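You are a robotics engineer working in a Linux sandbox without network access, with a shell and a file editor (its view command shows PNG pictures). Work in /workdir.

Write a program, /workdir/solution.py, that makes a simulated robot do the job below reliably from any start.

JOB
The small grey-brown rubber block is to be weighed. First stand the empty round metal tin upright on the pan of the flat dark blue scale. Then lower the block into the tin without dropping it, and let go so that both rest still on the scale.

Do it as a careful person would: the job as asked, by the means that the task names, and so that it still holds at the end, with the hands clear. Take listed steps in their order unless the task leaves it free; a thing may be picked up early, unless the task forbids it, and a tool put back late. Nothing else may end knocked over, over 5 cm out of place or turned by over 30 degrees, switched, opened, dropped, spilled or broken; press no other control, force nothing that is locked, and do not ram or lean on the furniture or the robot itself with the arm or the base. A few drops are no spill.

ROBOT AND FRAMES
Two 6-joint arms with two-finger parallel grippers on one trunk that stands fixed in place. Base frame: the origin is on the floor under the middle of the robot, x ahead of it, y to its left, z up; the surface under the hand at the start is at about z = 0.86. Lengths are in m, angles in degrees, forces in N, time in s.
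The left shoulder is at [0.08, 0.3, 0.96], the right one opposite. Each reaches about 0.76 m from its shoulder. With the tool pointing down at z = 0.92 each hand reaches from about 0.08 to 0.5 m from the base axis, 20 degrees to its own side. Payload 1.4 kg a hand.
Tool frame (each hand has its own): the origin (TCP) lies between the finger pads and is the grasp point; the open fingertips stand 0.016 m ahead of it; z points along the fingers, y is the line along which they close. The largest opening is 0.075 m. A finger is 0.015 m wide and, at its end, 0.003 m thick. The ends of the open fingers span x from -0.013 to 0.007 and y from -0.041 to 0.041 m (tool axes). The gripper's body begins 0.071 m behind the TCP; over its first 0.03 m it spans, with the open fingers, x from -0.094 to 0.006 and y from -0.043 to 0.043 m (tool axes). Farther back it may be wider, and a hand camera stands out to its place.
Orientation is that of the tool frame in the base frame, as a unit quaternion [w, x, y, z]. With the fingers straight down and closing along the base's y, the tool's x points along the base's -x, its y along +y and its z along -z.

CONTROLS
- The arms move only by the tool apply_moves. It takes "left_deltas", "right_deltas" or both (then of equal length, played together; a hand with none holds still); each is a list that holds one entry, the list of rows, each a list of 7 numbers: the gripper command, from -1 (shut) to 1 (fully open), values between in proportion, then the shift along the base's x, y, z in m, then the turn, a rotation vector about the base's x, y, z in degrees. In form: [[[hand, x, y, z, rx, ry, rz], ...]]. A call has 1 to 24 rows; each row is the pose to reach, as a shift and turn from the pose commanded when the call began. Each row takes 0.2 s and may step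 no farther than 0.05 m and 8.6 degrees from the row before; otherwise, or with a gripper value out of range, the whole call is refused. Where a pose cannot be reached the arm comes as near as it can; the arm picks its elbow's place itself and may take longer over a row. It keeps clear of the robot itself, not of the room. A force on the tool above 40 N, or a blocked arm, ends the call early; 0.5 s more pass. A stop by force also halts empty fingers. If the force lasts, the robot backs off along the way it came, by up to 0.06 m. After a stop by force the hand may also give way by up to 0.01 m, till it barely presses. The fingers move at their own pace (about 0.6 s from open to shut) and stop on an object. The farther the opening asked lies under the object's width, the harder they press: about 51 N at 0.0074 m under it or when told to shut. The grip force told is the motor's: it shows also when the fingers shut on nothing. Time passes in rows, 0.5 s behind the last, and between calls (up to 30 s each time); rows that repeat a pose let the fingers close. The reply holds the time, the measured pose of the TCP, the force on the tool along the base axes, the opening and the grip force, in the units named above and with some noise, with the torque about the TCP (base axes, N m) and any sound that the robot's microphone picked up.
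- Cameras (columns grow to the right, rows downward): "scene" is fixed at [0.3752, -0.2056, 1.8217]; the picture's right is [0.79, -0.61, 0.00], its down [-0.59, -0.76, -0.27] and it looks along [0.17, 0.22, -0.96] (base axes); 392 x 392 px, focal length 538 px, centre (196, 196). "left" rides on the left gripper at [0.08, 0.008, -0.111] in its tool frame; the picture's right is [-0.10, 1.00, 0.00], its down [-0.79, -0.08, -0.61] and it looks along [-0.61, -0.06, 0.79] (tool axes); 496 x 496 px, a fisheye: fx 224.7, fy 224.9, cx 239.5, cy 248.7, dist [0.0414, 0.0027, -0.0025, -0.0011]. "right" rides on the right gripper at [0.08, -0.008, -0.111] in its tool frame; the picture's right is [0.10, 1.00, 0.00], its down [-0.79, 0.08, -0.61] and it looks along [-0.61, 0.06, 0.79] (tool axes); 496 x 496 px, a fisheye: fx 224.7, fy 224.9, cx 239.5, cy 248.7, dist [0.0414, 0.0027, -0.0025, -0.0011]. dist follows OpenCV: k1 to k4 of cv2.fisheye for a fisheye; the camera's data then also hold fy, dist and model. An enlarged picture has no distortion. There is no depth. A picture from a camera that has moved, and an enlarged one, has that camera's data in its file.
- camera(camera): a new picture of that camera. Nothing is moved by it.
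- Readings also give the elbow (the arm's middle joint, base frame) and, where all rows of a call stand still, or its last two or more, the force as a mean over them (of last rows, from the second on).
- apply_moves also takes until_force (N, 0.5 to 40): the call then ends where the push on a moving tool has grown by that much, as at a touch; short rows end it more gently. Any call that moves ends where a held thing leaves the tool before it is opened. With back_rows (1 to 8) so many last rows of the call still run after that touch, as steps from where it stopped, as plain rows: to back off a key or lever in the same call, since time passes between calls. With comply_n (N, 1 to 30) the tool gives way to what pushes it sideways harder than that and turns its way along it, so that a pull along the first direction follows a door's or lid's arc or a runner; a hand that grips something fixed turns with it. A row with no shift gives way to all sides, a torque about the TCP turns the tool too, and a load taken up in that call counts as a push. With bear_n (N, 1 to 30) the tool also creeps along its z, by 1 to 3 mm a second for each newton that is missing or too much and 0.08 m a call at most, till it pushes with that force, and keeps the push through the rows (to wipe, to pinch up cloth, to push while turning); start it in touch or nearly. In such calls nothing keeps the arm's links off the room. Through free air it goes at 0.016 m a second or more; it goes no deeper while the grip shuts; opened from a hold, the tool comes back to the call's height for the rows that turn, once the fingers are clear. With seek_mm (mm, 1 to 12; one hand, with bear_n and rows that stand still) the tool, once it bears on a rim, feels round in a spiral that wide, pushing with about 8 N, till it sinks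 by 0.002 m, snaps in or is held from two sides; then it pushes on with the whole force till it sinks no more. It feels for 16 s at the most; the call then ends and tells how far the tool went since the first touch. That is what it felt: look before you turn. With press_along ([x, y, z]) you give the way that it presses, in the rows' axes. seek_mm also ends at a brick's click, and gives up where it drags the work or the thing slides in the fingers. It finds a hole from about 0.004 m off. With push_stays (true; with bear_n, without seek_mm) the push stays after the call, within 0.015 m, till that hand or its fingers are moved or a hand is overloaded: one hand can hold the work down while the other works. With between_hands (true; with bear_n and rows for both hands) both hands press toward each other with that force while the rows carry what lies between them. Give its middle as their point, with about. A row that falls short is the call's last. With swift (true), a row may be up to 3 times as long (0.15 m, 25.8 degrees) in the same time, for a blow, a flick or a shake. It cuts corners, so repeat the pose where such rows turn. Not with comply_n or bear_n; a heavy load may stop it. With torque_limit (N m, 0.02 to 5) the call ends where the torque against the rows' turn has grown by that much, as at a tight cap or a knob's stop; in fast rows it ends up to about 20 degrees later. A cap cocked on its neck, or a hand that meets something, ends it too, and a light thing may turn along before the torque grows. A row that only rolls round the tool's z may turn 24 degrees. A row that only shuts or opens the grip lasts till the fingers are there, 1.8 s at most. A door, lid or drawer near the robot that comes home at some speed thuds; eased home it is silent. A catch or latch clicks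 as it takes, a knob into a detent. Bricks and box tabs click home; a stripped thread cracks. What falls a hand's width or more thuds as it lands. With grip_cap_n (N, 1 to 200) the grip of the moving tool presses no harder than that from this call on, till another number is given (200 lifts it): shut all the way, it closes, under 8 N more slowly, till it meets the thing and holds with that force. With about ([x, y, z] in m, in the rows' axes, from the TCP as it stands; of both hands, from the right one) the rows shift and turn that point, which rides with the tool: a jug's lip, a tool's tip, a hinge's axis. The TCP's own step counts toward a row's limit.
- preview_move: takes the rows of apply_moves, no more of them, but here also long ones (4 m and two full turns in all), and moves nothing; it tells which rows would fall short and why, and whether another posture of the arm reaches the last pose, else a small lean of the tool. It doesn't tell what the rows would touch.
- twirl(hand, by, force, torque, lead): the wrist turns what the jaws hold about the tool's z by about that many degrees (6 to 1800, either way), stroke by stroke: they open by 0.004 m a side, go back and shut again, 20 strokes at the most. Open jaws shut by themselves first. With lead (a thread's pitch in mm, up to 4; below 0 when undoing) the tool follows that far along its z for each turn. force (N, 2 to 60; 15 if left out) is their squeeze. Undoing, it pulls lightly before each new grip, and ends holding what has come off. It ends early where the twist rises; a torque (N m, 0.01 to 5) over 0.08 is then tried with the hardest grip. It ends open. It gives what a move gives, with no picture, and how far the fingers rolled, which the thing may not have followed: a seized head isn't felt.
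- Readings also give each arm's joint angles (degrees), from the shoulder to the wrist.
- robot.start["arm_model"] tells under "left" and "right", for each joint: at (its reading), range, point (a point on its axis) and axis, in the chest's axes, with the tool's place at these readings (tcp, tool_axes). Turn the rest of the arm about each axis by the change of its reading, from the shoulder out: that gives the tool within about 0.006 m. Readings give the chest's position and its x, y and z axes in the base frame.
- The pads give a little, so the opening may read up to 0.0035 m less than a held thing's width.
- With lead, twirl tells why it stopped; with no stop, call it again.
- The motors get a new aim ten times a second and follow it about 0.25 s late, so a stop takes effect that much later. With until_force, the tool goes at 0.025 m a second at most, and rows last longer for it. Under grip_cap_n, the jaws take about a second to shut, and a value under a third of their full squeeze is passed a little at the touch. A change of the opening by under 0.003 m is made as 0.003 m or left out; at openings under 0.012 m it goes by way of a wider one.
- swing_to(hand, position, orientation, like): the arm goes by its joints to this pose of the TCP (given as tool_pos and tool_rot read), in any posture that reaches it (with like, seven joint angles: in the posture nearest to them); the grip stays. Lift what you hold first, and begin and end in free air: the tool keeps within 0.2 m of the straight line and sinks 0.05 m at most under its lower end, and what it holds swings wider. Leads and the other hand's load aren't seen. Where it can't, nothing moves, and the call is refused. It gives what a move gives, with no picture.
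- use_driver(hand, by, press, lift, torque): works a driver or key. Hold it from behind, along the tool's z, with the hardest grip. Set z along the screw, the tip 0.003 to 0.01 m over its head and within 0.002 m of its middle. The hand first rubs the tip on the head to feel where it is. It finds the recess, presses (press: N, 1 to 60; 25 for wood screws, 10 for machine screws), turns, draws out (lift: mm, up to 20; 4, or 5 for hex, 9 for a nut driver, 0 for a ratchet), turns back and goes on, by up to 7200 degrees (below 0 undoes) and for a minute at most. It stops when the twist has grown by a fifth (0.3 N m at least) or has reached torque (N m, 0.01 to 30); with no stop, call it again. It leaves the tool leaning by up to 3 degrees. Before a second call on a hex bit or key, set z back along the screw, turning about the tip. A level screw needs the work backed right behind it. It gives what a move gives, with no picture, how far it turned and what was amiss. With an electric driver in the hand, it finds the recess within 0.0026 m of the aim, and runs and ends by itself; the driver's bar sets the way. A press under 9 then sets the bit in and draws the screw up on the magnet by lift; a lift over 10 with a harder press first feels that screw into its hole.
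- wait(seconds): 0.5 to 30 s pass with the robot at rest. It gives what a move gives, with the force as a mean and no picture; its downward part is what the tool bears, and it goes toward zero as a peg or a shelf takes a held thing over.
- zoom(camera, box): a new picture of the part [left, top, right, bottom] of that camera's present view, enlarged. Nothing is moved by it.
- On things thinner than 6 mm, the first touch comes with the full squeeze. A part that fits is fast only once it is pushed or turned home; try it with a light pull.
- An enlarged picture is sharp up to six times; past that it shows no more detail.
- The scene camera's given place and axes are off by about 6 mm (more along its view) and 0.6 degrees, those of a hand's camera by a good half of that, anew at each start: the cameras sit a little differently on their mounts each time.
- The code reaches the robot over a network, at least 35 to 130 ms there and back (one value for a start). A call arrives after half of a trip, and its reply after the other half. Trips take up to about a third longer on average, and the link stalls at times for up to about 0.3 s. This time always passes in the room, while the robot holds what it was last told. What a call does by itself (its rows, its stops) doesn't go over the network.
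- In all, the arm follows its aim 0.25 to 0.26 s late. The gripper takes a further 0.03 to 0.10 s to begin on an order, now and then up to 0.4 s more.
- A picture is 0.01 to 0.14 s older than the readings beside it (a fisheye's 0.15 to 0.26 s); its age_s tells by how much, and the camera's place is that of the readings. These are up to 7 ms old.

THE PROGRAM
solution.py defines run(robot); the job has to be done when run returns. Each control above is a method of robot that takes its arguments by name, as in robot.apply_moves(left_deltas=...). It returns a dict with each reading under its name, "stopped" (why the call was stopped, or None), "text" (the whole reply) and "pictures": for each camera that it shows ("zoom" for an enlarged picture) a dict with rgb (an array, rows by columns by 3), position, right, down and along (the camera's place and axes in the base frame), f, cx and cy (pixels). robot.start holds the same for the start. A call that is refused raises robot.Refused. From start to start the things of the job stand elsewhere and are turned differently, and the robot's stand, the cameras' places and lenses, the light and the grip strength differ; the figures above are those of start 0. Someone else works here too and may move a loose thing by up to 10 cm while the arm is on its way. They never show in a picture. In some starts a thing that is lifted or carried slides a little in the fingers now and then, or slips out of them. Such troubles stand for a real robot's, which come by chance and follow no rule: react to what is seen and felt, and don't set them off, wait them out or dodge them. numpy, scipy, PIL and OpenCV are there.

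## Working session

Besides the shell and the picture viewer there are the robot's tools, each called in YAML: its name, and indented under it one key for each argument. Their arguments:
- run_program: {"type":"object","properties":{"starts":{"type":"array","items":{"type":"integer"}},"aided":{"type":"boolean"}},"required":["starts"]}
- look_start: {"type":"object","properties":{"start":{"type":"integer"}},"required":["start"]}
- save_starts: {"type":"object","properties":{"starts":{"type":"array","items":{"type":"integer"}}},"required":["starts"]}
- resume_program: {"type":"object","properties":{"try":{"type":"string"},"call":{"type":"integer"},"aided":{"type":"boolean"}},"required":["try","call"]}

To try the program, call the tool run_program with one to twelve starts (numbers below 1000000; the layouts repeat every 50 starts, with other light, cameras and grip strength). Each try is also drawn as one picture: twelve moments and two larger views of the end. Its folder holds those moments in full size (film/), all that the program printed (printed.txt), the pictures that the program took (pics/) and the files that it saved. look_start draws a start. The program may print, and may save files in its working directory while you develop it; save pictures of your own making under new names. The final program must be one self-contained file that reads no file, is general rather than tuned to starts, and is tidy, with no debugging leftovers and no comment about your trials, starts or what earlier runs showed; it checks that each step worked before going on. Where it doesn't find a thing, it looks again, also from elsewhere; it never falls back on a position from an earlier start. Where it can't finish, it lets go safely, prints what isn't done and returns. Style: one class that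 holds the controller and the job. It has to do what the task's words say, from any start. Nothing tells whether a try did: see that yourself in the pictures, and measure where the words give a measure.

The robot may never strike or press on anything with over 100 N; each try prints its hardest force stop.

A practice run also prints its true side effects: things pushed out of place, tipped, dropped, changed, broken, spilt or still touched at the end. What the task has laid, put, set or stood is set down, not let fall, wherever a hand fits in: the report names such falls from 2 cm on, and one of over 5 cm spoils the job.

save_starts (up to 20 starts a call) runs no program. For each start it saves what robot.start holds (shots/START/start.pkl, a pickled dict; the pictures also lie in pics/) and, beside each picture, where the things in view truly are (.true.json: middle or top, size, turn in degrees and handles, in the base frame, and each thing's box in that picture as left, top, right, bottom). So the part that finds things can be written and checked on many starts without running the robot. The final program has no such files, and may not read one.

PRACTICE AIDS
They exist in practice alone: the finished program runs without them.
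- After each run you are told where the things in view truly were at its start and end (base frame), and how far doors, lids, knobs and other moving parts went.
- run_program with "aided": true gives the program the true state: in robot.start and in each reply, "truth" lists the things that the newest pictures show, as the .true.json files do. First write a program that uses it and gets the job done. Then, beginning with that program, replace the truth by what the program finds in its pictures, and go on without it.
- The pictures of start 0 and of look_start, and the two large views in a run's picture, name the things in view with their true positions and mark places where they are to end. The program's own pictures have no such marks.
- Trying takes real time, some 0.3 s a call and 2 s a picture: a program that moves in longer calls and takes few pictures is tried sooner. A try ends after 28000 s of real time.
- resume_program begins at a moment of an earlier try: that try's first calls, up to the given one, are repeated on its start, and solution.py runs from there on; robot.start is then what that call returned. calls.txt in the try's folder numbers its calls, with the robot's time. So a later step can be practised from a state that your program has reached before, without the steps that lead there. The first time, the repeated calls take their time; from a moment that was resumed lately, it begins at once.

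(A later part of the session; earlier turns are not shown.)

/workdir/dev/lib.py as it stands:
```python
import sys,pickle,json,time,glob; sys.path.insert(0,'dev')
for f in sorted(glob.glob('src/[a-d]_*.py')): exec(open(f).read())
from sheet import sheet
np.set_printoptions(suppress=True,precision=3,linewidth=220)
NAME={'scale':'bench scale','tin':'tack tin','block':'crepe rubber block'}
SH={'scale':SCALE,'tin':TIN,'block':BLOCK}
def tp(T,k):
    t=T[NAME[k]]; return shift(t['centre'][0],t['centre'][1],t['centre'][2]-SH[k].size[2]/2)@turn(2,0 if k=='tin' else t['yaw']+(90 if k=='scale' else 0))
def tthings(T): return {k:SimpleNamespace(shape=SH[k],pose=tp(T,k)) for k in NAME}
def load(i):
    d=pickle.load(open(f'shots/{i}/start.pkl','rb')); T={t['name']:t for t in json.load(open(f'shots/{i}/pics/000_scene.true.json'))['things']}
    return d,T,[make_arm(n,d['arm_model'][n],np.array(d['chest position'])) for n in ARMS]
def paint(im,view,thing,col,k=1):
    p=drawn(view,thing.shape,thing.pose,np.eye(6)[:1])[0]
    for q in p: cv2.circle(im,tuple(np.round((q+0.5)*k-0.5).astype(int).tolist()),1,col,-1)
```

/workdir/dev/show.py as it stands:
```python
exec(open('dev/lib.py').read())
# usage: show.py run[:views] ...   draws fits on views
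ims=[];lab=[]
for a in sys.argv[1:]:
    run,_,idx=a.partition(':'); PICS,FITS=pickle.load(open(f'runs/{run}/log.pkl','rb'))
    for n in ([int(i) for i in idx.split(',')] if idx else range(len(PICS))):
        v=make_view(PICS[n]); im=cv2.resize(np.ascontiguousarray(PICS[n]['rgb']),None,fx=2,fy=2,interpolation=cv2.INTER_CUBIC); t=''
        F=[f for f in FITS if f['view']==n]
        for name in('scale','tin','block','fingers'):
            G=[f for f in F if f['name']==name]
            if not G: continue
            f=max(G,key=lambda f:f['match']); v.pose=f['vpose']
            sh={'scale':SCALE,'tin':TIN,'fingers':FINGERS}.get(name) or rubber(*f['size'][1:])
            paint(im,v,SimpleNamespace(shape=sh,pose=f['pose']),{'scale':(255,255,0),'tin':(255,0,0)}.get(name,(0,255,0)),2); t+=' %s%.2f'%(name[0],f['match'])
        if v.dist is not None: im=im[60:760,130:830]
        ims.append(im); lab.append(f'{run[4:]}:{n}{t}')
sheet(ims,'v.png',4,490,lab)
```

run_program:
  starts: [0,2,3,5,6,7,8,10,11,12,13,14]
  aided: true

```text
start 0: the program ran to its end; ended at 156 s after 92 calls; force stops 0; side effects: none; picture: runs/008_start0/film.png
truly, at the start (base frame, m): tack tin middle [0.647, -0.147, 0.885], turned -3.0 degrees; bench scale pan top [0.598, 0.081, 0.882], turned -90.0 degrees; crepe rubber block middle [0.506, -0.107, 0.871], turned 101.0 degrees; tissue sheet middle [0.54, -0.51, 0.86], its own corners [[0.678, -0.653, 0.86], [0.662, -0.353, 0.86], [0.402, -0.367, 0.86], [0.418, -0.667, 0.86]], 100% lying open; bench scale middle [0.58, 0.081, 0.871], turned -90.0 degrees; bench scale tare button middle [0.479, 0.003, 0.883], slid to -0.0 (shut 0.0, open 0.002); inspection ticket middle [0.79, -0.25, 0.86], turned -89.0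 degrees; inspection ticket middle [0.79, -0.47, 0.86], turned -89.0 degrees
truly, at the end (base frame, m): tack tin middle [0.588, 0.085, 0.907], turned -4.0 degrees; bench scale pan top [0.598, 0.081, 0.882], turned -90.0 degrees; crepe rubber block middle [0.588, 0.085, 0.897], turned -26.0 degrees; tissue sheet middle [0.54, -0.51, 0.86], its own corners [[0.678, -0.653, 0.86], [0.662, -0.353, 0.86], [0.402, -0.367, 0.86], [0.418, -0.667, 0.86]], 100% lying open
truly, parts that move: bench scale tare button slides from 0 (shut) to 2 (open) mm: -0 at the start, -0 to -0 on the way, -0 at the end; detector switch turns from 0 (shut) to 90 (open) degrees: 0 at the start, 0 to 0 on the way, 0 at the end
STEP tin right c10.4 tilt50 lean6 final True goal[0.579 0.08  0.882] sl53/24
STEP block right c9.5 tilt38 lean0 final False goal[ 0.5  -0.11  0.86] sl15/79
STEP block left c5.3 tilt42 lean0 final True goal[0.582 0.08  0.886] sl17/45
Setback: the block has moved
STEP block left c5.5 tilt38 lean0 final True goal[0.582 0.08  0.886] sl53/29
Done: the tin stands on the pan with the block in it.

start 2: the program ran to its end; ended at 100 s after 66 calls; force stops 0; side effects: none; picture: runs/008_start2/film.png
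truly, at the start (base frame, m): tack tin middle [0.64, -0.043, 0.885], turned 94.0 degrees; bench scale pan top [0.538, 0.15, 0.882], turned -90.0 degrees; crepe rubber block middle [0.376, -0.115, 0.871], turned -77.0 degrees; tissue sheet middle [0.54, -0.41, 0.86], its own corners [[0.678, -0.553, 0.86], [0.662, -0.253, 0.86], [0.402, -0.267, 0.86], [0.418, -0.567, 0.86]], 100% lying open; bench scale tare button middle [0.419, 0.072, 0.883], slid to -0.0 (shut 0.0, open 0.002); bench scale middle [0.52, 0.15, 0.871], turned -90.0 degrees; inspection ticket middle [0.79, -0.26, 0.86], turned -87.0 degrees; inspection ticket middle [0.79, -0.37, 0.86], turned -89.0 degrees; inspection ticket middle [0.79, -0.15, 0.86], turned -89.0 degrees
truly, at the end (base frame, m): tack tin middle [0.532, 0.143, 0.907], turned 106.0 degrees; bench scale pan top [0.538, 0.15, 0.882], turned -90.0 degrees; crepe rubber block middle [0.532, 0.143, 0.897], turned -21.0 degrees; tissue sheet middle [0.54, -0.41, 0.86], its own corners [[0.678, -0.553, 0.86], [0.662, -0.253, 0.86], [0.402, -0.267, 0.86], [0.418, -0.567, 0.86]], 100% lying open; bench scale middle [0.52, 0.15, 0.871], turned -90.0 degrees
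truly, parts that move: bench scale tare button slides from 0 (shut) to 2 (open) mm: -0 at the start, -0 to -0 on the way, -0 at the end
STEP tin right c1.3 tilt50 lean6 final True goal[0.529 0.13  0.882] sl33/27
STEP block left c0.5 tilt25 lean0 final True goal[0.528 0.131 0.886] sl38/61
Done: the tin stands on the pan with the block in it.

start 3: the program ran to its end; ended at 98 s after 64 calls; force stops 0; side effects: none; picture: runs/008_start3/film.png
truly, at the start (base frame, m): tack tin middle [0.678, -0.207, 0.885], turned -132.0 degrees; bench scale pan top [0.57, 0.05, 0.882], turned -90.0 degrees; crepe rubber block middle [0.475, -0.186, 0.871], turned 138.0 degrees; bench scale tare button middle [0.451, -0.028, 0.883], slid to -0.0 (shut 0.0, open 0.002); tissue sheet middle [0.59, -0.51, 0.86], its own corners [[0.728, -0.653, 0.86], [0.712, -0.353, 0.86], [0.452, -0.367, 0.86], [0.468, -0.667, 0.86]], 100% lying open; bench scale middle [0.552, 0.05, 0.871], turned -90.0 degrees; inspection ticket middle [0.84, -0.25, 0.86], turned -89.0 degrees; inspection ticket middle [0.84, -0.36, 0.86], turned -87.0 degrees
truly, at the end (base frame, m): tack tin middle [0.539, 0.035, 0.907], turned -114.0 degrees; bench scale pan top [0.57, 0.05, 0.882], turned -90.0 degrees; crepe rubber block middle [0.539, 0.035, 0.897], turned -141.0 degrees; tissue sheet middle [0.59, -0.51, 0.86], its own corners [[0.728, -0.653, 0.86], [0.712, -0.353, 0.86], [0.452, -0.367, 0.86], [0.468, -0.667, 0.86]], 100% lying open
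truly, parts that move: bench scale tare button slides from 0 (shut) to 2 (open) mm: -0 at the start, -0 to -0 on the way, -0 at the end; detector switch turns from 0 (shut) to 90 (open) degrees: 0 at the start, 0 to 0 on the way, 0 at the end
STEP tin right c6.0 tilt45 lean6 final True goal[0.529 0.032 0.882] sl28/57
STEP block right c4.9 tilt38 lean0 final True goal[0.533 0.037 0.886] sl81/26
Done: the tin stands on the pan with the block in it.

start 5: the program ran to its end; ended at 149 s after 92 calls; force stops 0; side effects: none; picture: runs/008_start5/film.png
truly, at the start (base frame, m): tack tin middle [0.688, -0.153, 0.885], turned -101.0 degrees; bench scale pan top [0.551, 0.1, 0.882], turned -90.0 degrees; crepe rubber block middle [0.479, -0.235, 0.871], turned -146.0 degrees; tissue sheet middle [0.54, -0.46, 0.86], its own corners [[0.678, -0.603, 0.86], [0.662, -0.303, 0.86], [0.402, -0.317, 0.86], [0.418, -0.617, 0.86]], 100% lying open; bench scale middle [0.533, 0.1, 0.871], turned -90.0 degrees; bench scale tare button middle [0.432, 0.022, 0.883], slid to -0.0 (shut 0.0, open 0.002); inspection ticket middle [0.79, -0.31, 0.86], turned -87.0 degrees; inspection ticket middle [0.79, -0.2, 0.86], turned -89.0 degrees; inspection ticket middle [0.79, -0.42, 0.86], turned -89.0 degrees
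truly, at the end (base frame, m): tack tin middle [0.543, 0.105, 0.907], turned -73.0 degrees; bench scale pan top [0.551, 0.1, 0.882], turned -90.0 degrees; crepe rubber block middle [0.543, 0.105, 0.897], turned 159.0 degrees; tissue sheet middle [0.54, -0.46, 0.86], its own corners [[0.678, -0.603, 0.86], [0.662, -0.303, 0.86], [0.402, -0.317, 0.86], [0.418, -0.617, 0.86]], 100% lying open
truly, parts that move: bench scale tare button slides from 0 (shut) to 2 (open) mm: -0 at the start, -0 to -0 on the way, -0 at the end; detector switch turns from 0 (shut) to 90 (open) degrees: 0 at the start, 0 to 0 on the way, 0 at the end
STEP tin right c4.5 tilt50 lean6 final True goal[0.539 0.11  0.882] sl29/34
STEP block right c3.8 tilt25 lean0 final False goal[ 0.44 -0.09  0.86] sl91/64
Setback: the fingers don't get down round the block
STEP block right c3.8 tilt20 lean0 final False goal[ 0.44 -0.09  0.86] sl85/55
STEP block left c1.1 tilt30 lean0 final True goal[0.542 0.11  0.886] sl28/48
Done: the tin stands on the pan with the block in it.

start 6: the program ran to its end; ended at 103 s after 63 calls; force stops 0; side effects: none; picture: runs/008_start6/film.png
truly, at the start (base frame, m): tack tin middle [0.594, 0.002, 0.885], turned 164.0 degrees; bench scale pan top [0.548, 0.229, 0.882], turned -90.0 degrees; crepe rubber block middle [0.404, -0.091, 0.871], turned -58.0 degrees; bench scale tare button middle [0.429, 0.151, 0.883], slid to -0.0 (shut 0.0, open 0.002); tissue sheet middle [0.49, -0.51, 0.86], its own corners [[0.628, -0.653, 0.86], [0.612, -0.353, 0.86], [0.352, -0.367, 0.86], [0.368, -0.667, 0.86]], 100% lying open; bench scale middle [0.53, 0.229, 0.871], turned -90.0 degrees; inspection ticket middle [0.74, -0.25, 0.86], turned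 -89.0 degrees; inspection ticket middle [0.74, -0.36, 0.86], turned -87.0 degrees; inspection ticket middle [0.74, -0.47, 0.86], turned -89.0 degrees
truly, at the end (base frame, m): tack tin middle [0.548, 0.233, 0.907], turned -164.0 degrees; bench scale pan top [0.548, 0.229, 0.882], turned -90.0 degrees; crepe rubber block middle [0.548, 0.233, 0.897], turned -10.0 degrees; tissue sheet middle [0.49, -0.51, 0.86], its own corners [[0.628, -0.653, 0.86], [0.612, -0.353, 0.86], [0.352, -0.367, 0.86], [0.368, -0.667, 0.86]], 100% lying open; bench scale middle [0.53, 0.229, 0.871], turned -90.0 degrees; bench scale tare button middle [0.429, 0.151, 0.883], slid to -0.0 (shut 0.0, open 0.002)
truly, parts that move: bench scale tare button slides from 0 (shut) to 2 (open) mm: -0 at the start, -0 to -0 on the way, -0 at the end
STEP tin left c0.8 tilt45 lean6 final True goal[0.546 0.228 0.882] sl38/126
STEP block left c0.5 tilt25 lean0 final True goal[0.547 0.23  0.886] sl36/53
Done: the tin stands on the pan with the block in it.

start 7: the program ran to its end; ended at 162 s after 97 calls; force stops 0; side effects: none; picture: runs/008_start7/film.png
truly, at the start (base frame, m): tack tin middle [0.729, -0.105, 0.885], turned -10.0 degrees; bench scale pan top [0.548, 0.128, 0.882], turned -90.0 degrees; crepe rubber block middle [0.409, -0.15, 0.871], turned 123.0 degrees; bench scale middle [0.53, 0.128, 0.871], turned -90.0 degrees; tissue sheet middle [0.49, -0.51, 0.86], its own corners [[0.628, -0.653, 0.86], [0.612, -0.353, 0.86], [0.352, -0.367, 0.86], [0.368, -0.667, 0.86]], 100% lying open; bench scale tare button middle [0.429, 0.05, 0.883], slid to -0.0 (shut 0.0, open 0.002); inspection ticket middle [0.74, -0.25, 0.86], turned -89.0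 degrees; inspection ticket middle [0.74, -0.36, 0.86], turned -87.0 degrees; inspection ticket middle [0.74, -0.47, 0.86], turned -89.0 degrees
truly, at the end (base frame, m): tack tin middle [0.539, 0.13, 0.907], turned 0.0 degrees; bench scale pan top [0.548, 0.128, 0.882], turned -90.0 degrees; crepe rubber block middle [0.539, 0.131, 0.897], turned 160.0 degrees; tissue sheet middle [0.49, -0.51, 0.86], its own corners [[0.628, -0.653, 0.86], [0.612, -0.353, 0.86], [0.352, -0.367, 0.86], [0.368, -0.667, 0.86]], 100% lying open
truly, parts that move: bench scale tare button slides from 0 (shut) to 2 (open) mm: -0 at the start, -0 to -0 on the way, -0 at the end; detector switch turns from 0 (shut) to 90 (open) degrees: 0 at the start, 0 to 0 on the way, 0 at the end
STEP tin right c4.1 tilt50 lean22 final True goal[0.532 0.13  0.882] sl20/28
STEP block left c1.9 tilt34 lean0 final True goal[0.531 0.132 0.886] sl27/75
Setback: the block has moved
STEP block left c4.0 tilt46 lean0 final False goal[ 0.42 -0.07  0.86] sl16/117
STEP block left c0.8 tilt25 lean0 final True goal[0.531 0.132 0.886] sl33/39
Done: the tin stands on the pan with the block in it.

start 8: the program ran to its end; ended at 102 s after 63 calls; force stops 0; side effects: none; picture: runs/008_start8/film.png
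truly, at the start (base frame, m): tack tin middle [0.625, -0.019, 0.885], turned 26.0 degrees; bench scale pan top [0.598, 0.262, 0.882], turned -90.0 degrees; crepe rubber block middle [0.464, -0.006, 0.871], turned 67.0 degrees; bench scale tare button middle [0.479, 0.184, 0.883], slid to -0.0 (shut 0.0, open 0.002); bench scale middle [0.58, 0.262, 0.871], turned -90.0 degrees; tissue sheet middle [0.54, -0.46, 0.86], its own corners [[0.678, -0.603, 0.86], [0.662, -0.303, 0.86], [0.402, -0.317, 0.86], [0.418, -0.617, 0.86]], 100% lying open; inspection ticket middle [0.79, -0.31, 0.86], turned -87.0 degrees; inspection ticket middle [0.79, -0.2, 0.86], turned -89.0 degrees; inspection ticket middle [0.79, -0.42, 0.86], turned -89.0 degrees
truly, at the end (base frame, m): tack tin middle [0.584, 0.268, 0.907], turned 37.0 degrees; bench scale pan top [0.598, 0.262, 0.882], turned -90.0 degrees; crepe rubber block middle [0.584, 0.269, 0.897], turned 174.0 degrees; tissue sheet middle [0.54, -0.46, 0.86], its own corners [[0.678, -0.603, 0.86], [0.662, -0.303, 0.86], [0.402, -0.317, 0.86], [0.418, -0.617, 0.86]], 100% lying open; bench scale tare button middle [0.479, 0.184, 0.883], slid to -0.0 (shut 0.0, open 0.002); bench scale middle [0.58, 0.262, 0.871], turned -90.0 degrees
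truly, parts that move: bench scale tare button slides from 0 (shut) to 2 (open) mm: -0 at the start, -0 to -0 on the way, -0 at the end
STEP tin left c4.1 tilt50 lean6 final True goal[0.599 0.261 0.882] sl33/119
STEP block left c3.4 tilt30 lean0 final True goal[0.59  0.261 0.886] sl7/50
Done: the tin stands on the pan with the block in it.

start 10: the program ran to its end; ended at 168 s after 106 calls; force stops 0; side effects: none; picture: runs/008_start10/film.png
truly, at the start (base frame, m): tack tin middle [0.708, -0.062, 0.885], turned -96.0 degrees; bench scale pan top [0.548, 0.184, 0.882], turned -90.0 degrees; crepe rubber block middle [0.431, -0.066, 0.871], turned 31.0 degrees; tissue sheet middle [0.49, -0.46, 0.86], its own corners [[0.628, -0.603, 0.86], [0.612, -0.303, 0.86], [0.352, -0.317, 0.86], [0.368, -0.617, 0.86]], 100% lying open; bench scale tare button middle [0.429, 0.106, 0.883], slid to -0.0 (shut 0.0, open 0.002); bench scale middle [0.53, 0.184, 0.871], turned -90.0 degrees; inspection ticket middle [0.74, -0.31, 0.86], turned -87.0 degrees; inspection ticket middle [0.74, -0.2, 0.86], turned -89.0 degrees; inspection ticket middle [0.74, -0.42, 0.86], turned -89.0 degrees
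truly, at the end (base frame, m): tack tin middle [0.555, 0.239, 0.907], turned -66.0 degrees; bench scale pan top [0.548, 0.184, 0.882], turned -90.0 degrees; crepe rubber block middle [0.554, 0.239, 0.897], turned -5.0 degrees; tissue sheet middle [0.49, -0.46, 0.86], its own corners [[0.628, -0.603, 0.86], [0.612, -0.303, 0.86], [0.352, -0.317, 0.86], [0.368, -0.617, 0.86]], 100% lying open; bench scale middle [0.53, 0.184, 0.871], turned -90.0 degrees; bench scale tare button middle [0.429, 0.106, 0.883], slid to -0.0 (shut 0.0, open 0.002)
truly, parts that move: bench scale tare button slides from 0 (shut) to 2 (open) mm: -0 at the start, -0 to -0 on the way, -0 at the end; detector switch turns from 0 (shut) to 90 (open) degrees: 0 at the start, 0 to 0 on the way, 0 at the end
STEP tin right c4.9 tilt50 lean14 final True goal[0.513 0.18  0.882] sl19/22
STEP block right c2.8 tilt20 lean0 final False goal[ 0.44 -0.01  0.86] sl96/58
STEP block left c0.5 tilt20 lean0 final True goal[0.513 0.18  0.886] sl38/56
Setback: the tin is not where it was
STEP block left c0.7 tilt25 lean0 final True goal[0.545 0.24  0.886] sl54/58
Done: the tin stands on the pan with the block in it.

start 11: the program ran to its end; ended at 259 s after 124 calls; force stops 0; side effects: none; picture: runs/008_start11/film.png
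truly, at the start (base frame, m): tack tin middle [0.683, -0.072, 0.885], turned 140.0 degrees; bench scale pan top [0.598, 0.229, 0.882], turned -90.0 degrees; crepe rubber block middle [0.382, -0.038, 0.871], turned -88.0 degrees; bench scale tare button middle [0.479, 0.151, 0.883], slid to -0.0 (shut 0.0, open 0.002); tissue sheet middle [0.54, -0.41, 0.86], its own corners [[0.678, -0.553, 0.86], [0.662, -0.253, 0.86], [0.402, -0.267, 0.86], [0.418, -0.567, 0.86]], 100% lying open; bench scale middle [0.58, 0.229, 0.871], turned -90.0 degrees; inspection ticket middle [0.79, -0.26, 0.86], turned -87.0 degrees; inspection ticket middle [0.79, -0.37, 0.86], turned -89.0 degrees; inspection ticket middle [0.79, -0.15, 0.86], turned -89.0 degrees
truly, at the end (base frame, m): tack tin middle [0.595, 0.229, 0.907], turned -153.0 degrees; bench scale pan top [0.598, 0.229, 0.882], turned -90.0 degrees; crepe rubber block middle [0.382, -0.038, 0.871], turned -88.0 degrees; bench scale tare button middle [0.479, 0.151, 0.883], slid to -0.0 (shut 0.0, open 0.002); tissue sheet middle [0.54, -0.41, 0.86], its own corners [[0.678, -0.553, 0.86], [0.662, -0.253, 0.86], [0.402, -0.267, 0.86], [0.418, -0.567, 0.86]], 100% lying open; bench scale middle [0.58, 0.229, 0.871], turned -90.0 degrees; inspection ticket middle [0.79, -0.15, 0.86], turned -89.0 degrees
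truly, parts that move: bench scale tare button slides from 0 (shut) to 2 (open) mm: -0 at the start, -0 to -0 on the way, -0 at the end
STEP tin right c4.5 tilt50 lean14 final False goal[0.54 0.01 0.86] sl32/95
STEP tin left c1.4 tilt30 lean6 final True goal[0.596 0.231 0.882] sl34/33
STEP block left c1.4 tilt30 lean0 final True goal[0.599 0.23  0.886] sl102/42
Setback: the block is not where it was
STEP block left c1.5 tilt30 lean0 final True goal[0.6   0.23  0.886] sl102/41
Setback: the block is not where it was
STEP block left c1.4 tilt30 lean0 final True goal[0.599 0.23  0.886] sl102/42
Setback: the block is not where it was
STEP block left c1.5 tilt30 lean0 final True goal[0.6   0.23  0.886] sl102/41
Setback: the block is not where it was
STEP block left c1.4 tilt30 lean0 final True goal[0.6   0.23  0.886] sl102/41
Setback: the block is not where it was
STEP block left c1.4 tilt30 lean0 final True goal[0.599 0.23  0.886] sl102/42
Setback: the block is not where it was
STEP block left c1.4 tilt30 lean0 final True goal[0.599 0.23  0.886] sl102/42
Setback: the block is not where it was
STEP block left c1.4 tilt30 lean0 final True goal[0.599 0.23  0.886] sl102/42
Setback: the block is not where it was
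STEP block left c1.4 tilt30 lean0 final True goal[0.599 0.23  0.886] sl102/42
Setback: the block is not where it was
STEP block left c1.5 tilt30 lean0 final True goal[0.6   0.23  0.886] sl102/41
Setback: the block is not where it was
STEP block left c1.4 tilt30 lean0 final True goal[0.599 0.23  0.886] sl102/42
Setback: the block is not where it was
STEP block left c1.4 tilt30 lean0 final True goal[0.599 0.23  0.886] sl102/42
Setback: the block is not where it was
Not done.

start 12: the program ran to its end; ended at 102 s after 59 calls; force stops 0; side effects: none; picture: runs/008_start12/film.png
truly, at the start (base frame, m): tack tin middle [0.662, -0.019, 0.885], turned -172.0 degrees; bench scale pan top [0.548, 0.263, 0.882], turned -90.0 degrees; crepe rubber block middle [0.386, 0.031, 0.871], turned -111.0 degrees; bench scale tare button middle [0.429, 0.185, 0.883], slid to -0.0 (shut 0.0, open 0.002); tissue sheet middle [0.49, -0.46, 0.86], its own corners [[0.628, -0.603, 0.86], [0.612, -0.303, 0.86], [0.352, -0.317, 0.86], [0.368, -0.617, 0.86]], 100% lying open; bench scale middle [0.53, 0.263, 0.871], turned -90.0 degrees; inspection ticket middle [0.74, -0.31, 0.86], turned -87.0 degrees; inspection ticket middle [0.74, -0.2, 0.86], turned -89.0 degrees; inspection ticket middle [0.74, -0.42, 0.86], turned -89.0 degrees
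truly, at the end (base frame, m): tack tin middle [0.537, 0.263, 0.907], turned -121.0 degrees; bench scale pan top [0.548, 0.263, 0.882], turned -90.0 degrees; crepe rubber block middle [0.537, 0.263, 0.897], turned -5.0 degrees; tissue sheet middle [0.49, -0.46, 0.86], its own corners [[0.628, -0.603, 0.86], [0.612, -0.303, 0.86], [0.352, -0.317, 0.86], [0.368, -0.617, 0.86]], 100% lying open; bench scale tare button middle [0.429, 0.185, 0.883], slid to -0.0 (shut 0.0, open 0.002); bench scale middle [0.53, 0.263, 0.871], turned -90.0 degrees
truly, parts that move: bench scale tare button slides from 0 (shut) to 2 (open) mm: -0 at the start, -0 to -0 on the way, -0 at the end
STEP tin left c2.1 tilt50 lean14 final True goal[0.537 0.265 0.882] sl24/138
STEP block left c1.1 tilt20 lean0 final True goal[0.535 0.262 0.886] sl56/52
Done: the tin stands on the pan with the block in it.

start 13: the program ran to its end; ended at 100 s after 61 calls; force stops 0; side effects: none; picture: runs/008_start13/film.png
truly, at the start (base frame, m): tack tin middle [0.623, -0.067, 0.885], turned -65.0 degrees; bench scale pan top [0.548, 0.235, 0.882], turned -90.0 degrees; crepe rubber block middle [0.376, -0.008, 0.871], turned 38.0 degrees; bench scale tare button middle [0.429, 0.157, 0.883], slid to -0.0 (shut 0.0, open 0.002); tissue sheet middle [0.49, -0.51, 0.86], its own corners [[0.628, -0.653, 0.86], [0.612, -0.353, 0.86], [0.352, -0.367, 0.86], [0.368, -0.667, 0.86]], 100% lying open; bench scale middle [0.53, 0.235, 0.871], turned -90.0 degrees; inspection ticket middle [0.74, -0.25, 0.86], turned -89.0 degrees; inspection ticket middle [0.74, -0.36, 0.86], turned -87.0 degrees; inspection ticket middle [0.74, -0.47, 0.86], turned -89.0 degrees
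truly, at the end (base frame, m): tack tin middle [0.552, 0.235, 0.907], turned -14.0 degrees; bench scale pan top [0.548, 0.235, 0.882], turned -90.0 degrees; crepe rubber block middle [0.553, 0.235, 0.897], turned -10.0 degrees; tissue sheet middle [0.49, -0.51, 0.86], its own corners [[0.628, -0.653, 0.86], [0.612, -0.353, 0.86], [0.352, -0.367, 0.86], [0.368, -0.667, 0.86]], 100% lying open; bench scale tare button middle [0.429, 0.157, 0.883], slid to -0.0 (shut 0.0, open 0.002); bench scale middle [0.53, 0.235, 0.871], turned -90.0 degrees
truly, parts that move: bench scale tare button slides from 0 (shut) to 2 (open) mm: -0 at the start, -0 to -0 on the way, -0 at the end; detector switch turns from 0 (shut) to 90 (open) degrees: 0 at the start, 0 to 0 on the way, 0 at the end
STEP tin left c2.0 tilt50 lean6 final True goal[0.561 0.231 0.882] sl25/133
STEP block left c1.4 tilt20 lean0 final True goal[0.568 0.233 0.886] sl49/43
Done: the tin stands on the pan with the block in it.

start 14: the program ran to its end; ended at 139 s after 87 calls; force stops 0; side effects: none; picture: runs/008_start14/film.png
truly, at the start (base frame, m): tack tin middle [0.563, -0.066, 0.885], turned -125.0 degrees; bench scale pan top [0.492, 0.15, 0.882], turned -90.0 degrees; crepe rubber block middle [0.381, -0.157, 0.871], turned 12.0 degrees; tissue sheet middle [0.54, -0.41, 0.86], its own corners [[0.678, -0.553, 0.86], [0.662, -0.253, 0.86], [0.402, -0.267, 0.86], [0.418, -0.567, 0.86]], 100% lying open; bench scale middle [0.474, 0.15, 0.871], turned -90.0 degrees; bench scale tare button middle [0.373, 0.072, 0.883], slid to -0.0 (shut 0.0, open 0.002); inspection ticket middle [0.79, -0.26, 0.86], turned -87.0 degrees; inspection ticket middle [0.79,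 -0.37, 0.86], turned -89.0 degrees; inspection ticket middle [0.79, -0.15, 0.86], turned -89.0 degrees
truly, at the end (base frame, m): tack tin middle [0.482, 0.153, 0.907], turned -116.0 degrees; bench scale pan top [0.492, 0.15, 0.882], turned -90.0 degrees; crepe rubber block middle [0.483, 0.154, 0.897], turned -21.0 degrees; tissue sheet middle [0.54, -0.41, 0.86], its own corners [[0.678, -0.553, 0.86], [0.662, -0.253, 0.86], [0.402, -0.267, 0.86], [0.418, -0.567, 0.86]], 100% lying open; bench scale middle [0.474, 0.15, 0.871], turned -90.0 degrees
truly, parts that move: bench scale tare button slides from 0 (shut) to 2 (open) mm: -0 at the start, -0 to -0 on the way, -0 at the end; detector switch turns from 0 (shut) to 90 (open) degrees: 0 at the start, 0 to 0 on the way, 0 at the end
STEP tin right c3.3 tilt45 lean6 final True goal[0.469 0.156 0.882] sl87/29
STEP block right c3.0 tilt20 lean0 final False goal[ 0.4  -0.03  0.86] sl97/70
STEP block left c0.7 tilt20 lean0 final True goal[0.468 0.156 0.886] sl22/66
Done: the tin stands on the pan with the block in it.
```

```bash
cd /workdir && grep -n -A8 "STEP block" runs/008_start11/dbg.txt | cut -c1-200 | head -30; python dev/show.py 008_start11:10,11,12,13,14,15,16,17
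```

```text
75:STEP block left c1.4 tilt30 lean0 final True goal[0.599 0.23  0.886] sl102/42
76-  [57 93s] send21 l w0.0749 F[1.4, -1.7, 1.2] tcp[ 0.387 -0.032  0.945] lag[ 0.6 -0.9  3.8] sl77 tin[0.595, 0.229, 0.907]t0f0.882 block[0.382, -0.038, 0.871]t0f0.86
77-     fit 11 block m0.37 sh1.00 su0.8 [-4.1 -3.9  0.5  0.4  0.2  0.1]
78-     fit 11 block m0.14 sh1.00 su1.4 [ 7.8  5.4 -1.3 -0.1 -0.4 -2.3]
79-SETBACK the block is not where it was
80-  [59 95s] send2 l w0.0749 F[1.4, -1.3, 1.8] tcp[ 0.387 -0.031  0.945] lag[ 0.6 -0.8  3.7] sl77 tin[0.595, 0.229, 0.907]t0f0.882 block[0.382, -0.038, 0.871]t0f0.86
81-  [60 97s] send8 l w0.0749 F[-5.3, 3.4, -2.8] tcp[ 0.386 -0.027  1.02 ] lag[-1.1  0.   2. ] sl35 tin[0.595, 0.229, 0.907]t0f0.882 block[0.382, -0.038, 0.871]t0f0.86
82-  [61 102s] send20 l w0.0749 F[2.4, 1.1, 1.6] tcp[0.278 0.48  1.03 ] lag[ 3.5 -0.4 -0.2] sl38 tin[0.595, 0.229, 0.907]t0f0.882 block[0.382, -0.038, 0.871]t0f0.86
83-SURVEY {'scale': ([0.587, 0.231, 0.871], 0, 0, np.float64(0.61), np.float64(0.022)), 'tin': ([0.6, 0.23, 0.907], 0, 0, np.float64(0.66), np.float64(0.05)), 'block': ([0.387, -0.037, 0.871], -88, 0,
84:STEP block left c1.5 tilt30 lean0 final True goal[0.6   0.23  0.886] sl102/41
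85-  [63 108s] send21 l w0.0749 F[0.5, -0.1, 2.1] tcp[ 0.388 -0.029  0.947] lag[1.7 2.  5.4] sl77 tin[0.595, 0.229, 0.907]t0f0.882 block[0.382, -0.038, 0.871]t0f0.86
86-     fit 13 block m0.36 sh1.00 su0.8 [-4.3 -3.7  0.1  0.4  0.2  0.2]
87-     fit 13 block m0.15 sh1.00 su1.4 [ 7.6  6.4 -1.3 -0.1 -0.2 -1.9]
88-SETBACK the block is not where it was
89-  [65 110s] send2 l w0.0749 F[0.8, -0.4, 1.3] tcp[ 0.388 -0.029  0.947] lag[1.6 2.1 5.3] sl77 tin[0.595, 0.229, 0.907]t0f0.882 block[0.382, -0.038, 0.871]t0f0.86
90-  [66 112s] send8 l w0.0749 F[-4.0, 3.1, -2.7] tcp[ 0.386 -0.025  1.02 ] lag[-0.3  2.2  2. ] sl36 tin[0.595, 0.229, 0.907]t0f0.882 block[0.382, -0.038, 0.871]t0f0.86
91-  [67 117s] send20 l w0.0749 F[2.9, 1.5, 1.3] tcp[0.278 0.481 1.028] lag[ 2.9  1.2 -2. ] sl38 tin[0.595, 0.229, 0.907]t0f0.882 block[0.382, -0.038, 0.871]t0f0.86
92-SURVEY {'scale': ([0.587, 0.231, 0.871], 0, 0, np.float64(0.61), np.float64(0.022)), 'tin': ([0.599, 0.23, 0.907], 0, 0, np.float64(0.65), np.float64(0.05)), 'block': ([0.387, -0.037, 0.871], -88, 
93:STEP block left c1.4 tilt30 lean0 final True goal[0.599 0.23  0.886] sl102/42
94-  [69 124s] send21 l w0.0749 F[-0.5, -0.5, 2.4] tcp[ 0.387 -0.031  0.949] lag[ 0.2 -0.3  7. ] sl77 tin[0.595, 0.229, 0.907]t0f0.882 block[0.382, -0.038, 0.871]t0f0.86
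95-     fit 15 block m0.41 sh1.00 su0.8 [-4.1 -3.1  0.5  0.4  0.4  0.4]
96-     fit 15 block m0.14 sh1.00 su1.4 [ 7.7 -1.9 -0.2 -0.  -0.7 -3.7]
97-SETBACK the block is not where it was
98-  [71 125s] send2 l w0.0749 F[0.8, -0.1, 1.7] tcp[ 0.387 -0.03   0.949] lag[0.4 0.1 7. ] sl77 tin[0.595, 0.229, 0.907]t0f0.882 block[0.382, -0.038, 0.871]t0f0.86
99-  [72 127s] send8 l w0.0749 F[-3.3, 2.7, -2.2] tcp[ 0.386 -0.027  1.021] lag[-1.   0.2  2.3] sl35 tin[0.595, 0.229, 0.907]t0f0.882 block[0.382, -0.038, 0.871]t0f0.86
100-  [73 132s] send20 l w0.0749 F[1.3, 1.0, 1.8] tcp[0.278 0.48  1.03 ] lag[ 3.5 -0.2 -0.5] sl38 tin[0.595, 0.229, 0.907]t0f0.882 block[0.382, -0.038, 0.871]t0f0.86
101-SURVEY {'scale': ([0.587, 0.231, 0.871], 0, 0, np.float64(0.61), np.float64(0.022)), 'tin': ([0.6, 0.23, 0.907], 0, 0, np.float64(0.65), np.float64(0.05)), 'block': ([0.387, -0.037, 0.871], -88, 0
102:STEP block left c1.5 tilt30 lean0 final True goal[0.6   0.23  0.886] sl102/41
103-  [75 138s] send21 l w0.0749 F[0.2, -1.9, 1.8] tcp[ 0.389 -0.031  0.946] lag[ 2.  -0.8  4.5] sl77 tin[0.595, 0.229, 0.907]t0f0.882 block[0.382, -0.038, 0.871]t0f0.86
104-     fit 17 block m0.36 sh1.00 su0.7 [-4.  -3.3  0.2  0.3  0.3  0.5]
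```

View /workdir/v.png

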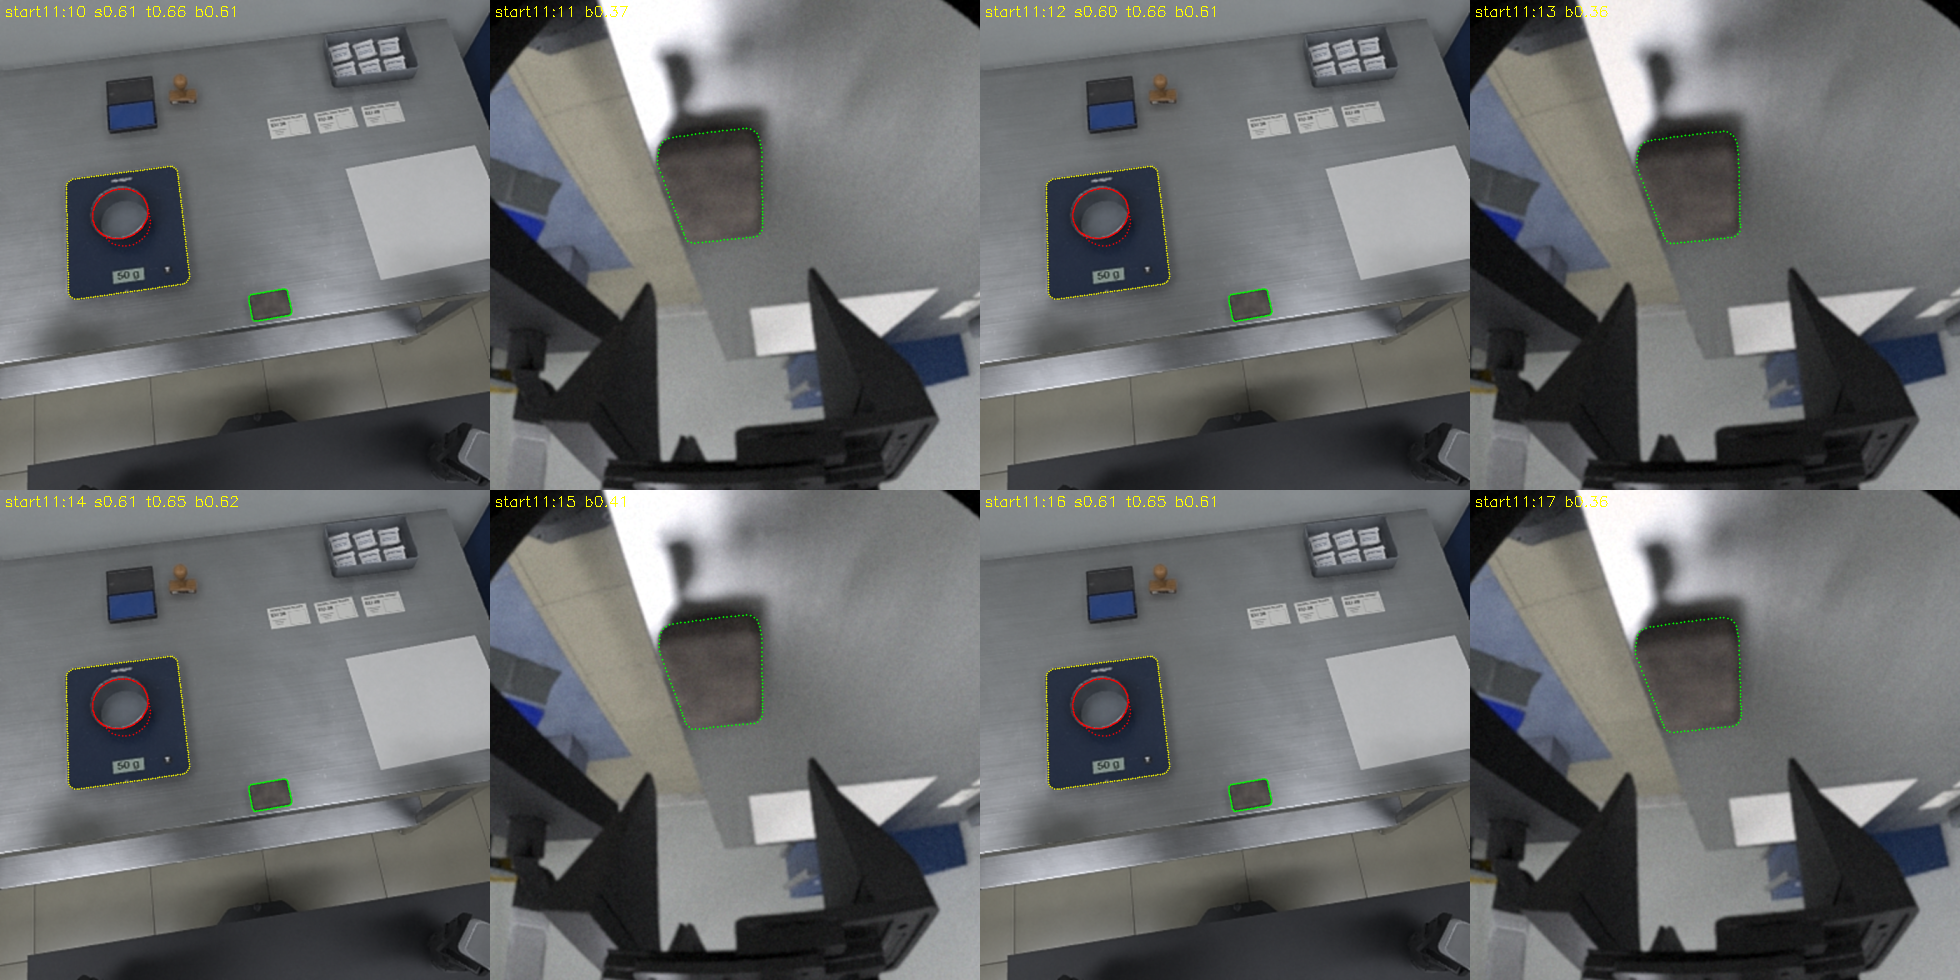

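```bash
cd /workdir && for d in runs/008_*; do echo "== $d"; grep -E "fit|SETBACK|CALIB|LOWERED|TEXT" $d/dbg.txt | awk '/ fit /{printf "%s:%s%s(%s) ",$2,substr($3,1,1),substr($4,2),substr($6,3); next} {print ""; print "    "$0}' | grep -v '^$' | cut -c1-150 | head -40; done 2>&1 | head -230
```

```text
== runs/008_start0
1:f0.73(1.7) 2:s0.57(1.3) 
    CALIB left [-1.3  3.2 -0.6] [-1.6 -6.2  5.5  1.1 -2.9 -0.1]
3:f0.71(1.5) 4:s0.55(1.5) 
    CALIB right [ 3.  -2.2  2.1] [-0.3  6.9  4.8 -1.5 -2.5 -2.1]
5:t0.69(0.9) 
     LOWERED [ 0.9 -0.1  1.5  0.2 -0.3 -0.1]
6:t0.76(1.9) 6:s0.53(0.7) 
     LOWERED [ 4.6  2.5  3.1  0.7 -1.7 -0.1]
8:b0.46(2.6) 8:b0.20(1.4) 
     LOWERED [ 0.3 -0.6  1.4  0.  -0.4 -0.1]
9:b0.63(1.3) 
     LOWERED [ 0.6  0.5 -0.2 -0.3 -0.3  0. ]
11:b0.59(3.8) 11:b0.13(4.1) 
    SETBACK the block has moved
13:b0.59(0.7) 13:b0.11(0.4) 
     LOWERED [ 0.8 -0.2  0.2 -0.3 -0.3 -0.1]
14:b0.63(0.2) 14:t0.72(1.4) 15:b0.61(0.2) 15:t0.77(1.0) 
     LOWERED [ 2.1 -1.2 -2.  -0.1 -0.6 -0.1]
== runs/008_start10
1:f0.72(1.2) 2:s0.54(1.8) 
    CALIB left [-3.5 -0.2  2.3] [-12.1   6.   -3.7  -1.6   2.3   1.4]
3:f0.70(2.6) 4:s0.54(2.2) 
    CALIB right [-1.4  3.  -8.3] [ -9.9  -2.3 -10.4   0.5   4.4  -2.2]
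5:t0.63(3.1) 
     LOWERED [-1.   0.2  0.9 -0.1  0.2 -0.1]
6:t0.66(1.3) 6:s0.52(2.1) 
     LOWERED [ 1.5 -0.3  4.5  0.2 -0.6  0. ]
8:b0.58(0.7) 8:b0.17(1.7) 
     LOWERED [-0.2  0.1  1.5  0.1 -0.1  0.2]
9:b0.61(0.5) 
     LOWERED [ 0.4  0.3 -3.   0.1 -0.4 -0.1]
11:b0.58(0.8) 11:b0.17(1.4) 
     LOWERED [ 0.4  0.3 -0.3 -0.2 -0.  -0. ]
12:b0.69(0.7) 12:t0.19(4.1) 
    SETBACK the tin is not where it was
     LOWERED [ 0.7 -0.5  2.4 -0.5 -0.2 -0.1]
14:b0.58(0.9) 14:b0.17(1.3) 
     LOWERED [ 0.1  0.4 -1.   0.1  0.1 -0.1]
15:b0.69(0.7) 15:t0.76(1.3) 16:b0.69(0.4) 16:t0.76(1.5) 
     LOWERED [ 0.3  0.8 -2.8  0.1 -0.7  0.1]
== runs/008_start11
1:f0.72(1.3) 2:s0.54(2.1) 
    CALIB left [3.6 1.5 1.1] [ 5.4  6.7 -2.5  2.8  1.5 -4.9]
3:f0.72(1.9) 4:s0.53(0.9) 
    CALIB right [1.  0.4 5. ] [ 5.6 -2.5 -0.2  0.5  0.2 -2.1]
5:t0.71(1.3) 
     LOWERED [ 0.4 -0.1  1.4  0.2 -0.2 -0. ]
6:t0.80(2.1) 
     LOWERED [ 2.6  2.   2.2  0.3 -1.6  0.3]
8:t0.65(1.7) 
     LOWERED [-1.1 -0.2 -2.9  0.3  0.4 -0. ]
9:t0.67(2.5) 9:s0.55(1.0) 
     LOWERED [ 2.  -0.1 -0.4 -0.  -1.6  0.1]
11:b0.37(0.8) 11:b0.14(1.4) 
    SETBACK the block is not where it was
13:b0.36(0.8) 13:b0.15(1.4) 
    SETBACK the block is not where it was
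15:b0.41(0.8) 15:b0.14(1.4) 
    SETBACK the block is not where it was
17:b0.36(0.7) 17:b0.15(1.4) 
    SETBACK the block is not where it was
19:b0.39(0.9) 19:b0.14(1.5) 
    SETBACK the block is not where it was
21:b0.38(0.7) 21:b0.15(1.5) 
    SETBACK the block is not where it was
23:b0.37(0.8) 23:b0.15(1.3) 
    SETBACK the block is not where it was
25:b0.38(1.0) 25:b0.15(1.5) 
    SETBACK the block is not where it was
27:b0.38(0.7) 27:b0.16(1.4) 
    SETBACK the block is not where it was
29:b0.36(0.8) 29:b0.16(1.3) 
    SETBACK the block is not where it was
31:b0.37(0.8) 31:b0.16(1.5) 
    SETBACK the block is not where it was
33:b0.37(0.9) 33:b0.14(1.3) 
    SETBACK the block is not where it was
== runs/008_start12
1:f0.74(1.6) 2:s0.54(0.7) 
    CALIB left [ 1.9  4.1 -3.5] [-3.6  2.  -2.8 -0.7  1.3  0.7]
3:f0.62(1.6) 4:s0.49(1.8) 
    CALIB right [ 1.5 -1.8 -2.9] [-7.1 -6.3 -6.7  1.9  3.4 -1.2]
5:t0.75(2.0) 
     LOWERED [-0.2 -1.  -2.1 -0.  -0.2 -0.1]
6:t0.72(1.4) 6:s0.47(1.0) 
     LOWERED [ 0.5 -0.2  7.4 -1.7  1.   0. ]
8:b0.47(0.9) 8:b0.14(2.1) 
     LOWERED [-0.7  0.1  0.7  0.2 -0.2  0. ]
9:b0.61(1.2) 9:t0.74(1.3) 10:b0.65(1.1) 10:t0.76(1.2) 
     LOWERED [-1.6  0.7 -0.4  0.1 -0.4  0.1]
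== runs/008_start13
1:f0.71(2.2) 2:s0.56(2.0) 
    CALIB left [1.2 4.3 4.7] [11.9  0.9 -7.8  1.   3.9 -0.2]
3:f0.71(1.5) 4:s0.54(1.2) 
    CALIB right [-0.9  2.7  4.6] [ 1.4 -9.2 -3.4  1.9  0.7 -0.9]
5:t0.67(2.9) 
     LOWERED [-0.  -0.4  1.  -0.1 -0.2  0. ]
6:t0.80(1.7) 6:s0.48(1.8) 
     LOWERED [ 3.1 -0.4  1.5 -0.3 -1.6  0.3]
8:b0.51(2.6) 8:b0.21(2.0) 
     LOWERED [-0.9  0.8 -0.3  0.2  0.2 -0. ]
9:b0.69(0.6) 9:t0.73(1.4) 10:b0.69(0.1) 10:t0.72(1.3) 
     LOWERED [ 1.3  0.2 -2.5  0.1 -0.6 -0.2]
== runs/008_start14
1:f0.70(1.4) 2:s0.56(2.2) 
    CALIB left [-2.9 -1.2  0.8] [-17.4  -5.1   8.5   0.   -3.1  -0.7]
3:f0.70(1.8) 4:s0.57(2.7) 
    CALIB right [-0.5 -4.   1. ] [ 1.  22.8  6.2 -2.1 -2.9  1.5]
5:t0.70(1.5) 
     LOWERED [ 0.6  0.6 -0.4 -0.  -0.  -0. ]
6:t0.66(1.8) 6:s0.56(0.5) 
     LOWERED [ 2.9  2.7 -0.6 -1.1  0.1 -0.1]
8:b0.55(1.6) 8:b0.28(2.9) 
     LOWERED [ 2.2  1.   0.9 -0.4 -0.1 -0.1]
9:b0.61(0.5) 
     LOWERED [ 1.9  2.   3.7 -0.8 -0.  -0.1]
11:b0.58(2.6) 11:b0.24(2.2) 
     LOWERED [-0.1 -0.7  1.3 -0.1 -0.2 -0.1]
12:b0.66(1.0) 12:t0.70(2.4) 13:b0.65(0.2) 13:t0.72(2.4) 
     LOWERED [ 0.5 -0.8 -1.5 -0.  -0.8 -0.1]
== runs/008_start2
1:f0.68(2.3) 2:s0.55(1.4) 
    CALIB left [ 7.   2.  -7.7] [ 1.9 -6.4 -3.9  2.8  1.9 -0.8]
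3:f0.73(0.9) 4:s0.55(0.9) 
    CALIB right [-1.9  1.3  0.9] [-5.5  1.4  2.6 -0.3 -1.8 -0.9]
5:t0.70(0.9) 
     LOWERED [-0.9  0.5 -1.4  0.  -0.1  0.2]
6:t0.78(1.7) 6:s0.53(0.3) 
     LOWERED [ 3.2  2.6  2.2  0.9 -1.  -0.3]
8:b0.43(1.5) 8:b0.18(0.9) 
     LOWERED [-0.9  0.6 -2.7  0.2  0.1  0.1]
9:b0.66(0.7) 9:t0.72(1.8) 10:b0.63(0.3) 10:t0.71(2.3) 
     LOWERED [ 0.9 -0.  -6.  -0.2 -0.5 -0.1]
== runs/008_start3
1:f0.72(0.7) 2:s0.56(1.7) 
    CALIB left [-0.6 -1.7  1.2] [-7.1 -6.2  6.4  2.1 -2.9  1.5]
3:f0.71(2.2) 4:s0.57(1.1) 
    CALIB right [-1.3 -1.4 -2.4] [-5.3  2.6 -3.1 -0.   0.9  2.5]
5:t0.70(1.3) 
     LOWERED [ 0.8 -0.3  1.5  0.  -0.2 -0.2]
6:t0.66(1.3) 6:s0.51(1.3) 
     LOWERED [ 3.5  2.1  2.1  1.1 -1.4  0.1]
8:b0.62(0.6) 8:b0.14(1.8) 
     LOWERED [-2.  -0.8 -1.4 -0.1  0.6  0. ]
9:b0.61(0.8) 9:t0.72(1.0) 10:b0.63(0.4) 10:t0.77(1.2) 
     LOWERED [ 2.7  2.   0.5  0.7 -1.  -0. ]
== runs/008_start5
1:f0.64(1.5) 2:s0.53(1.8) 
    CALIB left [ 3.7  0.6 -5.3] [-10.1   6.    0.5  -2.7   0.6   2.8]
3:f0.72(2.3) 4:s0.56(2.4) 
    CALIB right [ 0.7  1.7 -8.2] [ 2.1 16.7  7.1  3.2 -3.5 -0.5]
5:t0.69(1.1) 
     LOWERED [ 1.2 -0.5 -1.3  0.1 -0.6 -0. ]
6:t0.78(1.6) 6:s0.54(0.7) 
     LOWERED [ 3.3  2.   0.3  0.5 -1.2 -0. ]
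8:b0.60(1.1) 8:b0.18(1.4) 
     LOWERED [ 1.9  0.2 17.7  0.3 -1.3  0.1]
    SETBACK the fingers don't get down round the block
10:b0.60(1.1) 10:b0.22(3.1) 
     LOWERED [ 1.6  0.6  0.6 -0.1 -0.8  0. ]
11:b0.62(0.7) 
     LOWERED [ 1.4  0.4  6.  -0.2 -0.5 -0.1]
13:b0.57(0.7) 13:b0.15(1.7) 
     LOWERED [-0.  -0.3  0.2 -0.2 -0.1 -0. ]
14:b0.59(1.2) 14:t0.68(2.5) 15:b0.57(0.5) 15:t0.67(1.5) 
     LOWERED [ 1.5 -0.3 -0.6 -0.3 -0.7 -0.1]
== runs/008_start6
1:f0.73(1.5) 2:s0.53(1.0) 
    CALIB left [ 2.8 -0.7  0.3] [-3.1 -1.2  3.8  2.4 -0.9  0.9]
3:f0.67(1.4) 4:s0.54(2.1) 
    CALIB right [-3.1  0.8  2.4] [ -5.7 -10.7  -8.9  -2.5   3.6   1.3]
5:t0.68(1.2) 
     LOWERED [-0.4  0.8 -1.1 -0.1 -0.2 -0. ]
6:t0.64(2.1) 6:s0.49(0.7) 
     LOWERED [ 3.   0.3  0.9 -0.1 -1.  -0. ]
8:b0.52(1.2) 8:b0.16(1.6) 
     LOWERED [-0.6  0.2 -1.4 -0.1 -0.1  0.1]
9:b0.70(0.7) 9:t0.73(2.0) 10:b0.71(0.2) 10:t0.73(2.1) 
     LOWERED [ 0.4  0.5 -5.2 -0.  -0.6  0.2]
== runs/008_start7
1:f0.71(2.2) 2:s0.54(1.4) 
    CALIB left [ 3.2  0.8 -7.4] [-8.  -1.8  3.5  2.6 -1.5 -0.6]
3:f0.73(1.3) 4:s0.56(2.2) 
    CALIB right [-2.9  1.4  4.1] [-1.8 14.5  3.6 -0.5 -2.5  4.3]
5:t0.76(2.9) 
     LOWERED [ 0.3  0.6  1.1 -0.  -0.2 -0. ]
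6:t0.76(1.9) 6:s0.56(1.4) 
     LOWERED [ 1.8  1.5  2.   0.6 -0.2 -0.2]
8:b0.53(4.1) 8:b0.21(2.0) 
    SETBACK the block has moved
10:b0.49(2.0) 10:b0.11(2.1) 
     LOWERED [-0.7  0.6  0.9 -0.2 -0.1  0.1]
11:b0.63(0.4) 
     LOWERED [-0.9  0.3 14.1  0.4  0.1 -0.4]
12:b0.61(0.7) 
     LOWERED [ 1.1 -1.1  1.6 -0.3 -0.4 -0. ]
14:b0.60(1.3) 14:b0.15(0.4) 
     LOWERED [-0.3  0.4  1.5 -0.1  0.1 -0.2]
15:b0.66(0.4) 15:t0.74(1.6) 16:b0.64(0.6) 16:t0.71(1.6) 
     LOWERED [ 1.  -1.1 -2.8 -0.2 -1.2 -0.1]
== runs/008_start8
1:f0.76(1.0) 2:s0.56(1.0) 
    CALIB left [ 2.5 -0.4 -3.6] [ 8.1 -0.8  0.1 -0.8  0.2  1.3]
3:f0.67(0.7) 4:s0.52(0.9) 
    CALIB right [ 0.8 -0.2 -2.5] [ 3.7 -7.7 -0.6 -0.6  0.4  0.3]
5:t0.75(1.1) 
     LOWERED [ 1.3 -1.2  0.8 -0.4 -0.7  0. ]
6:t0.82(1.3) 6:s0.48(0.6) 
     LOWERED [-1.8  1.   8.6  0.8  0.4  0.2]
8:b0.51(1.1) 8:b0.20(2.1) 
     LOWERED [-1.1 -0.4 -3.8  0.1  0.2  0. ]
9:b0.68(1.0) 9:t0.75(1.3) 10:b0.63(0.3) 10:t0.69(1.2) 
     LOWERED [ 1.6 -0.9 -2.2 -0.1 -0.6 -0. ]
```

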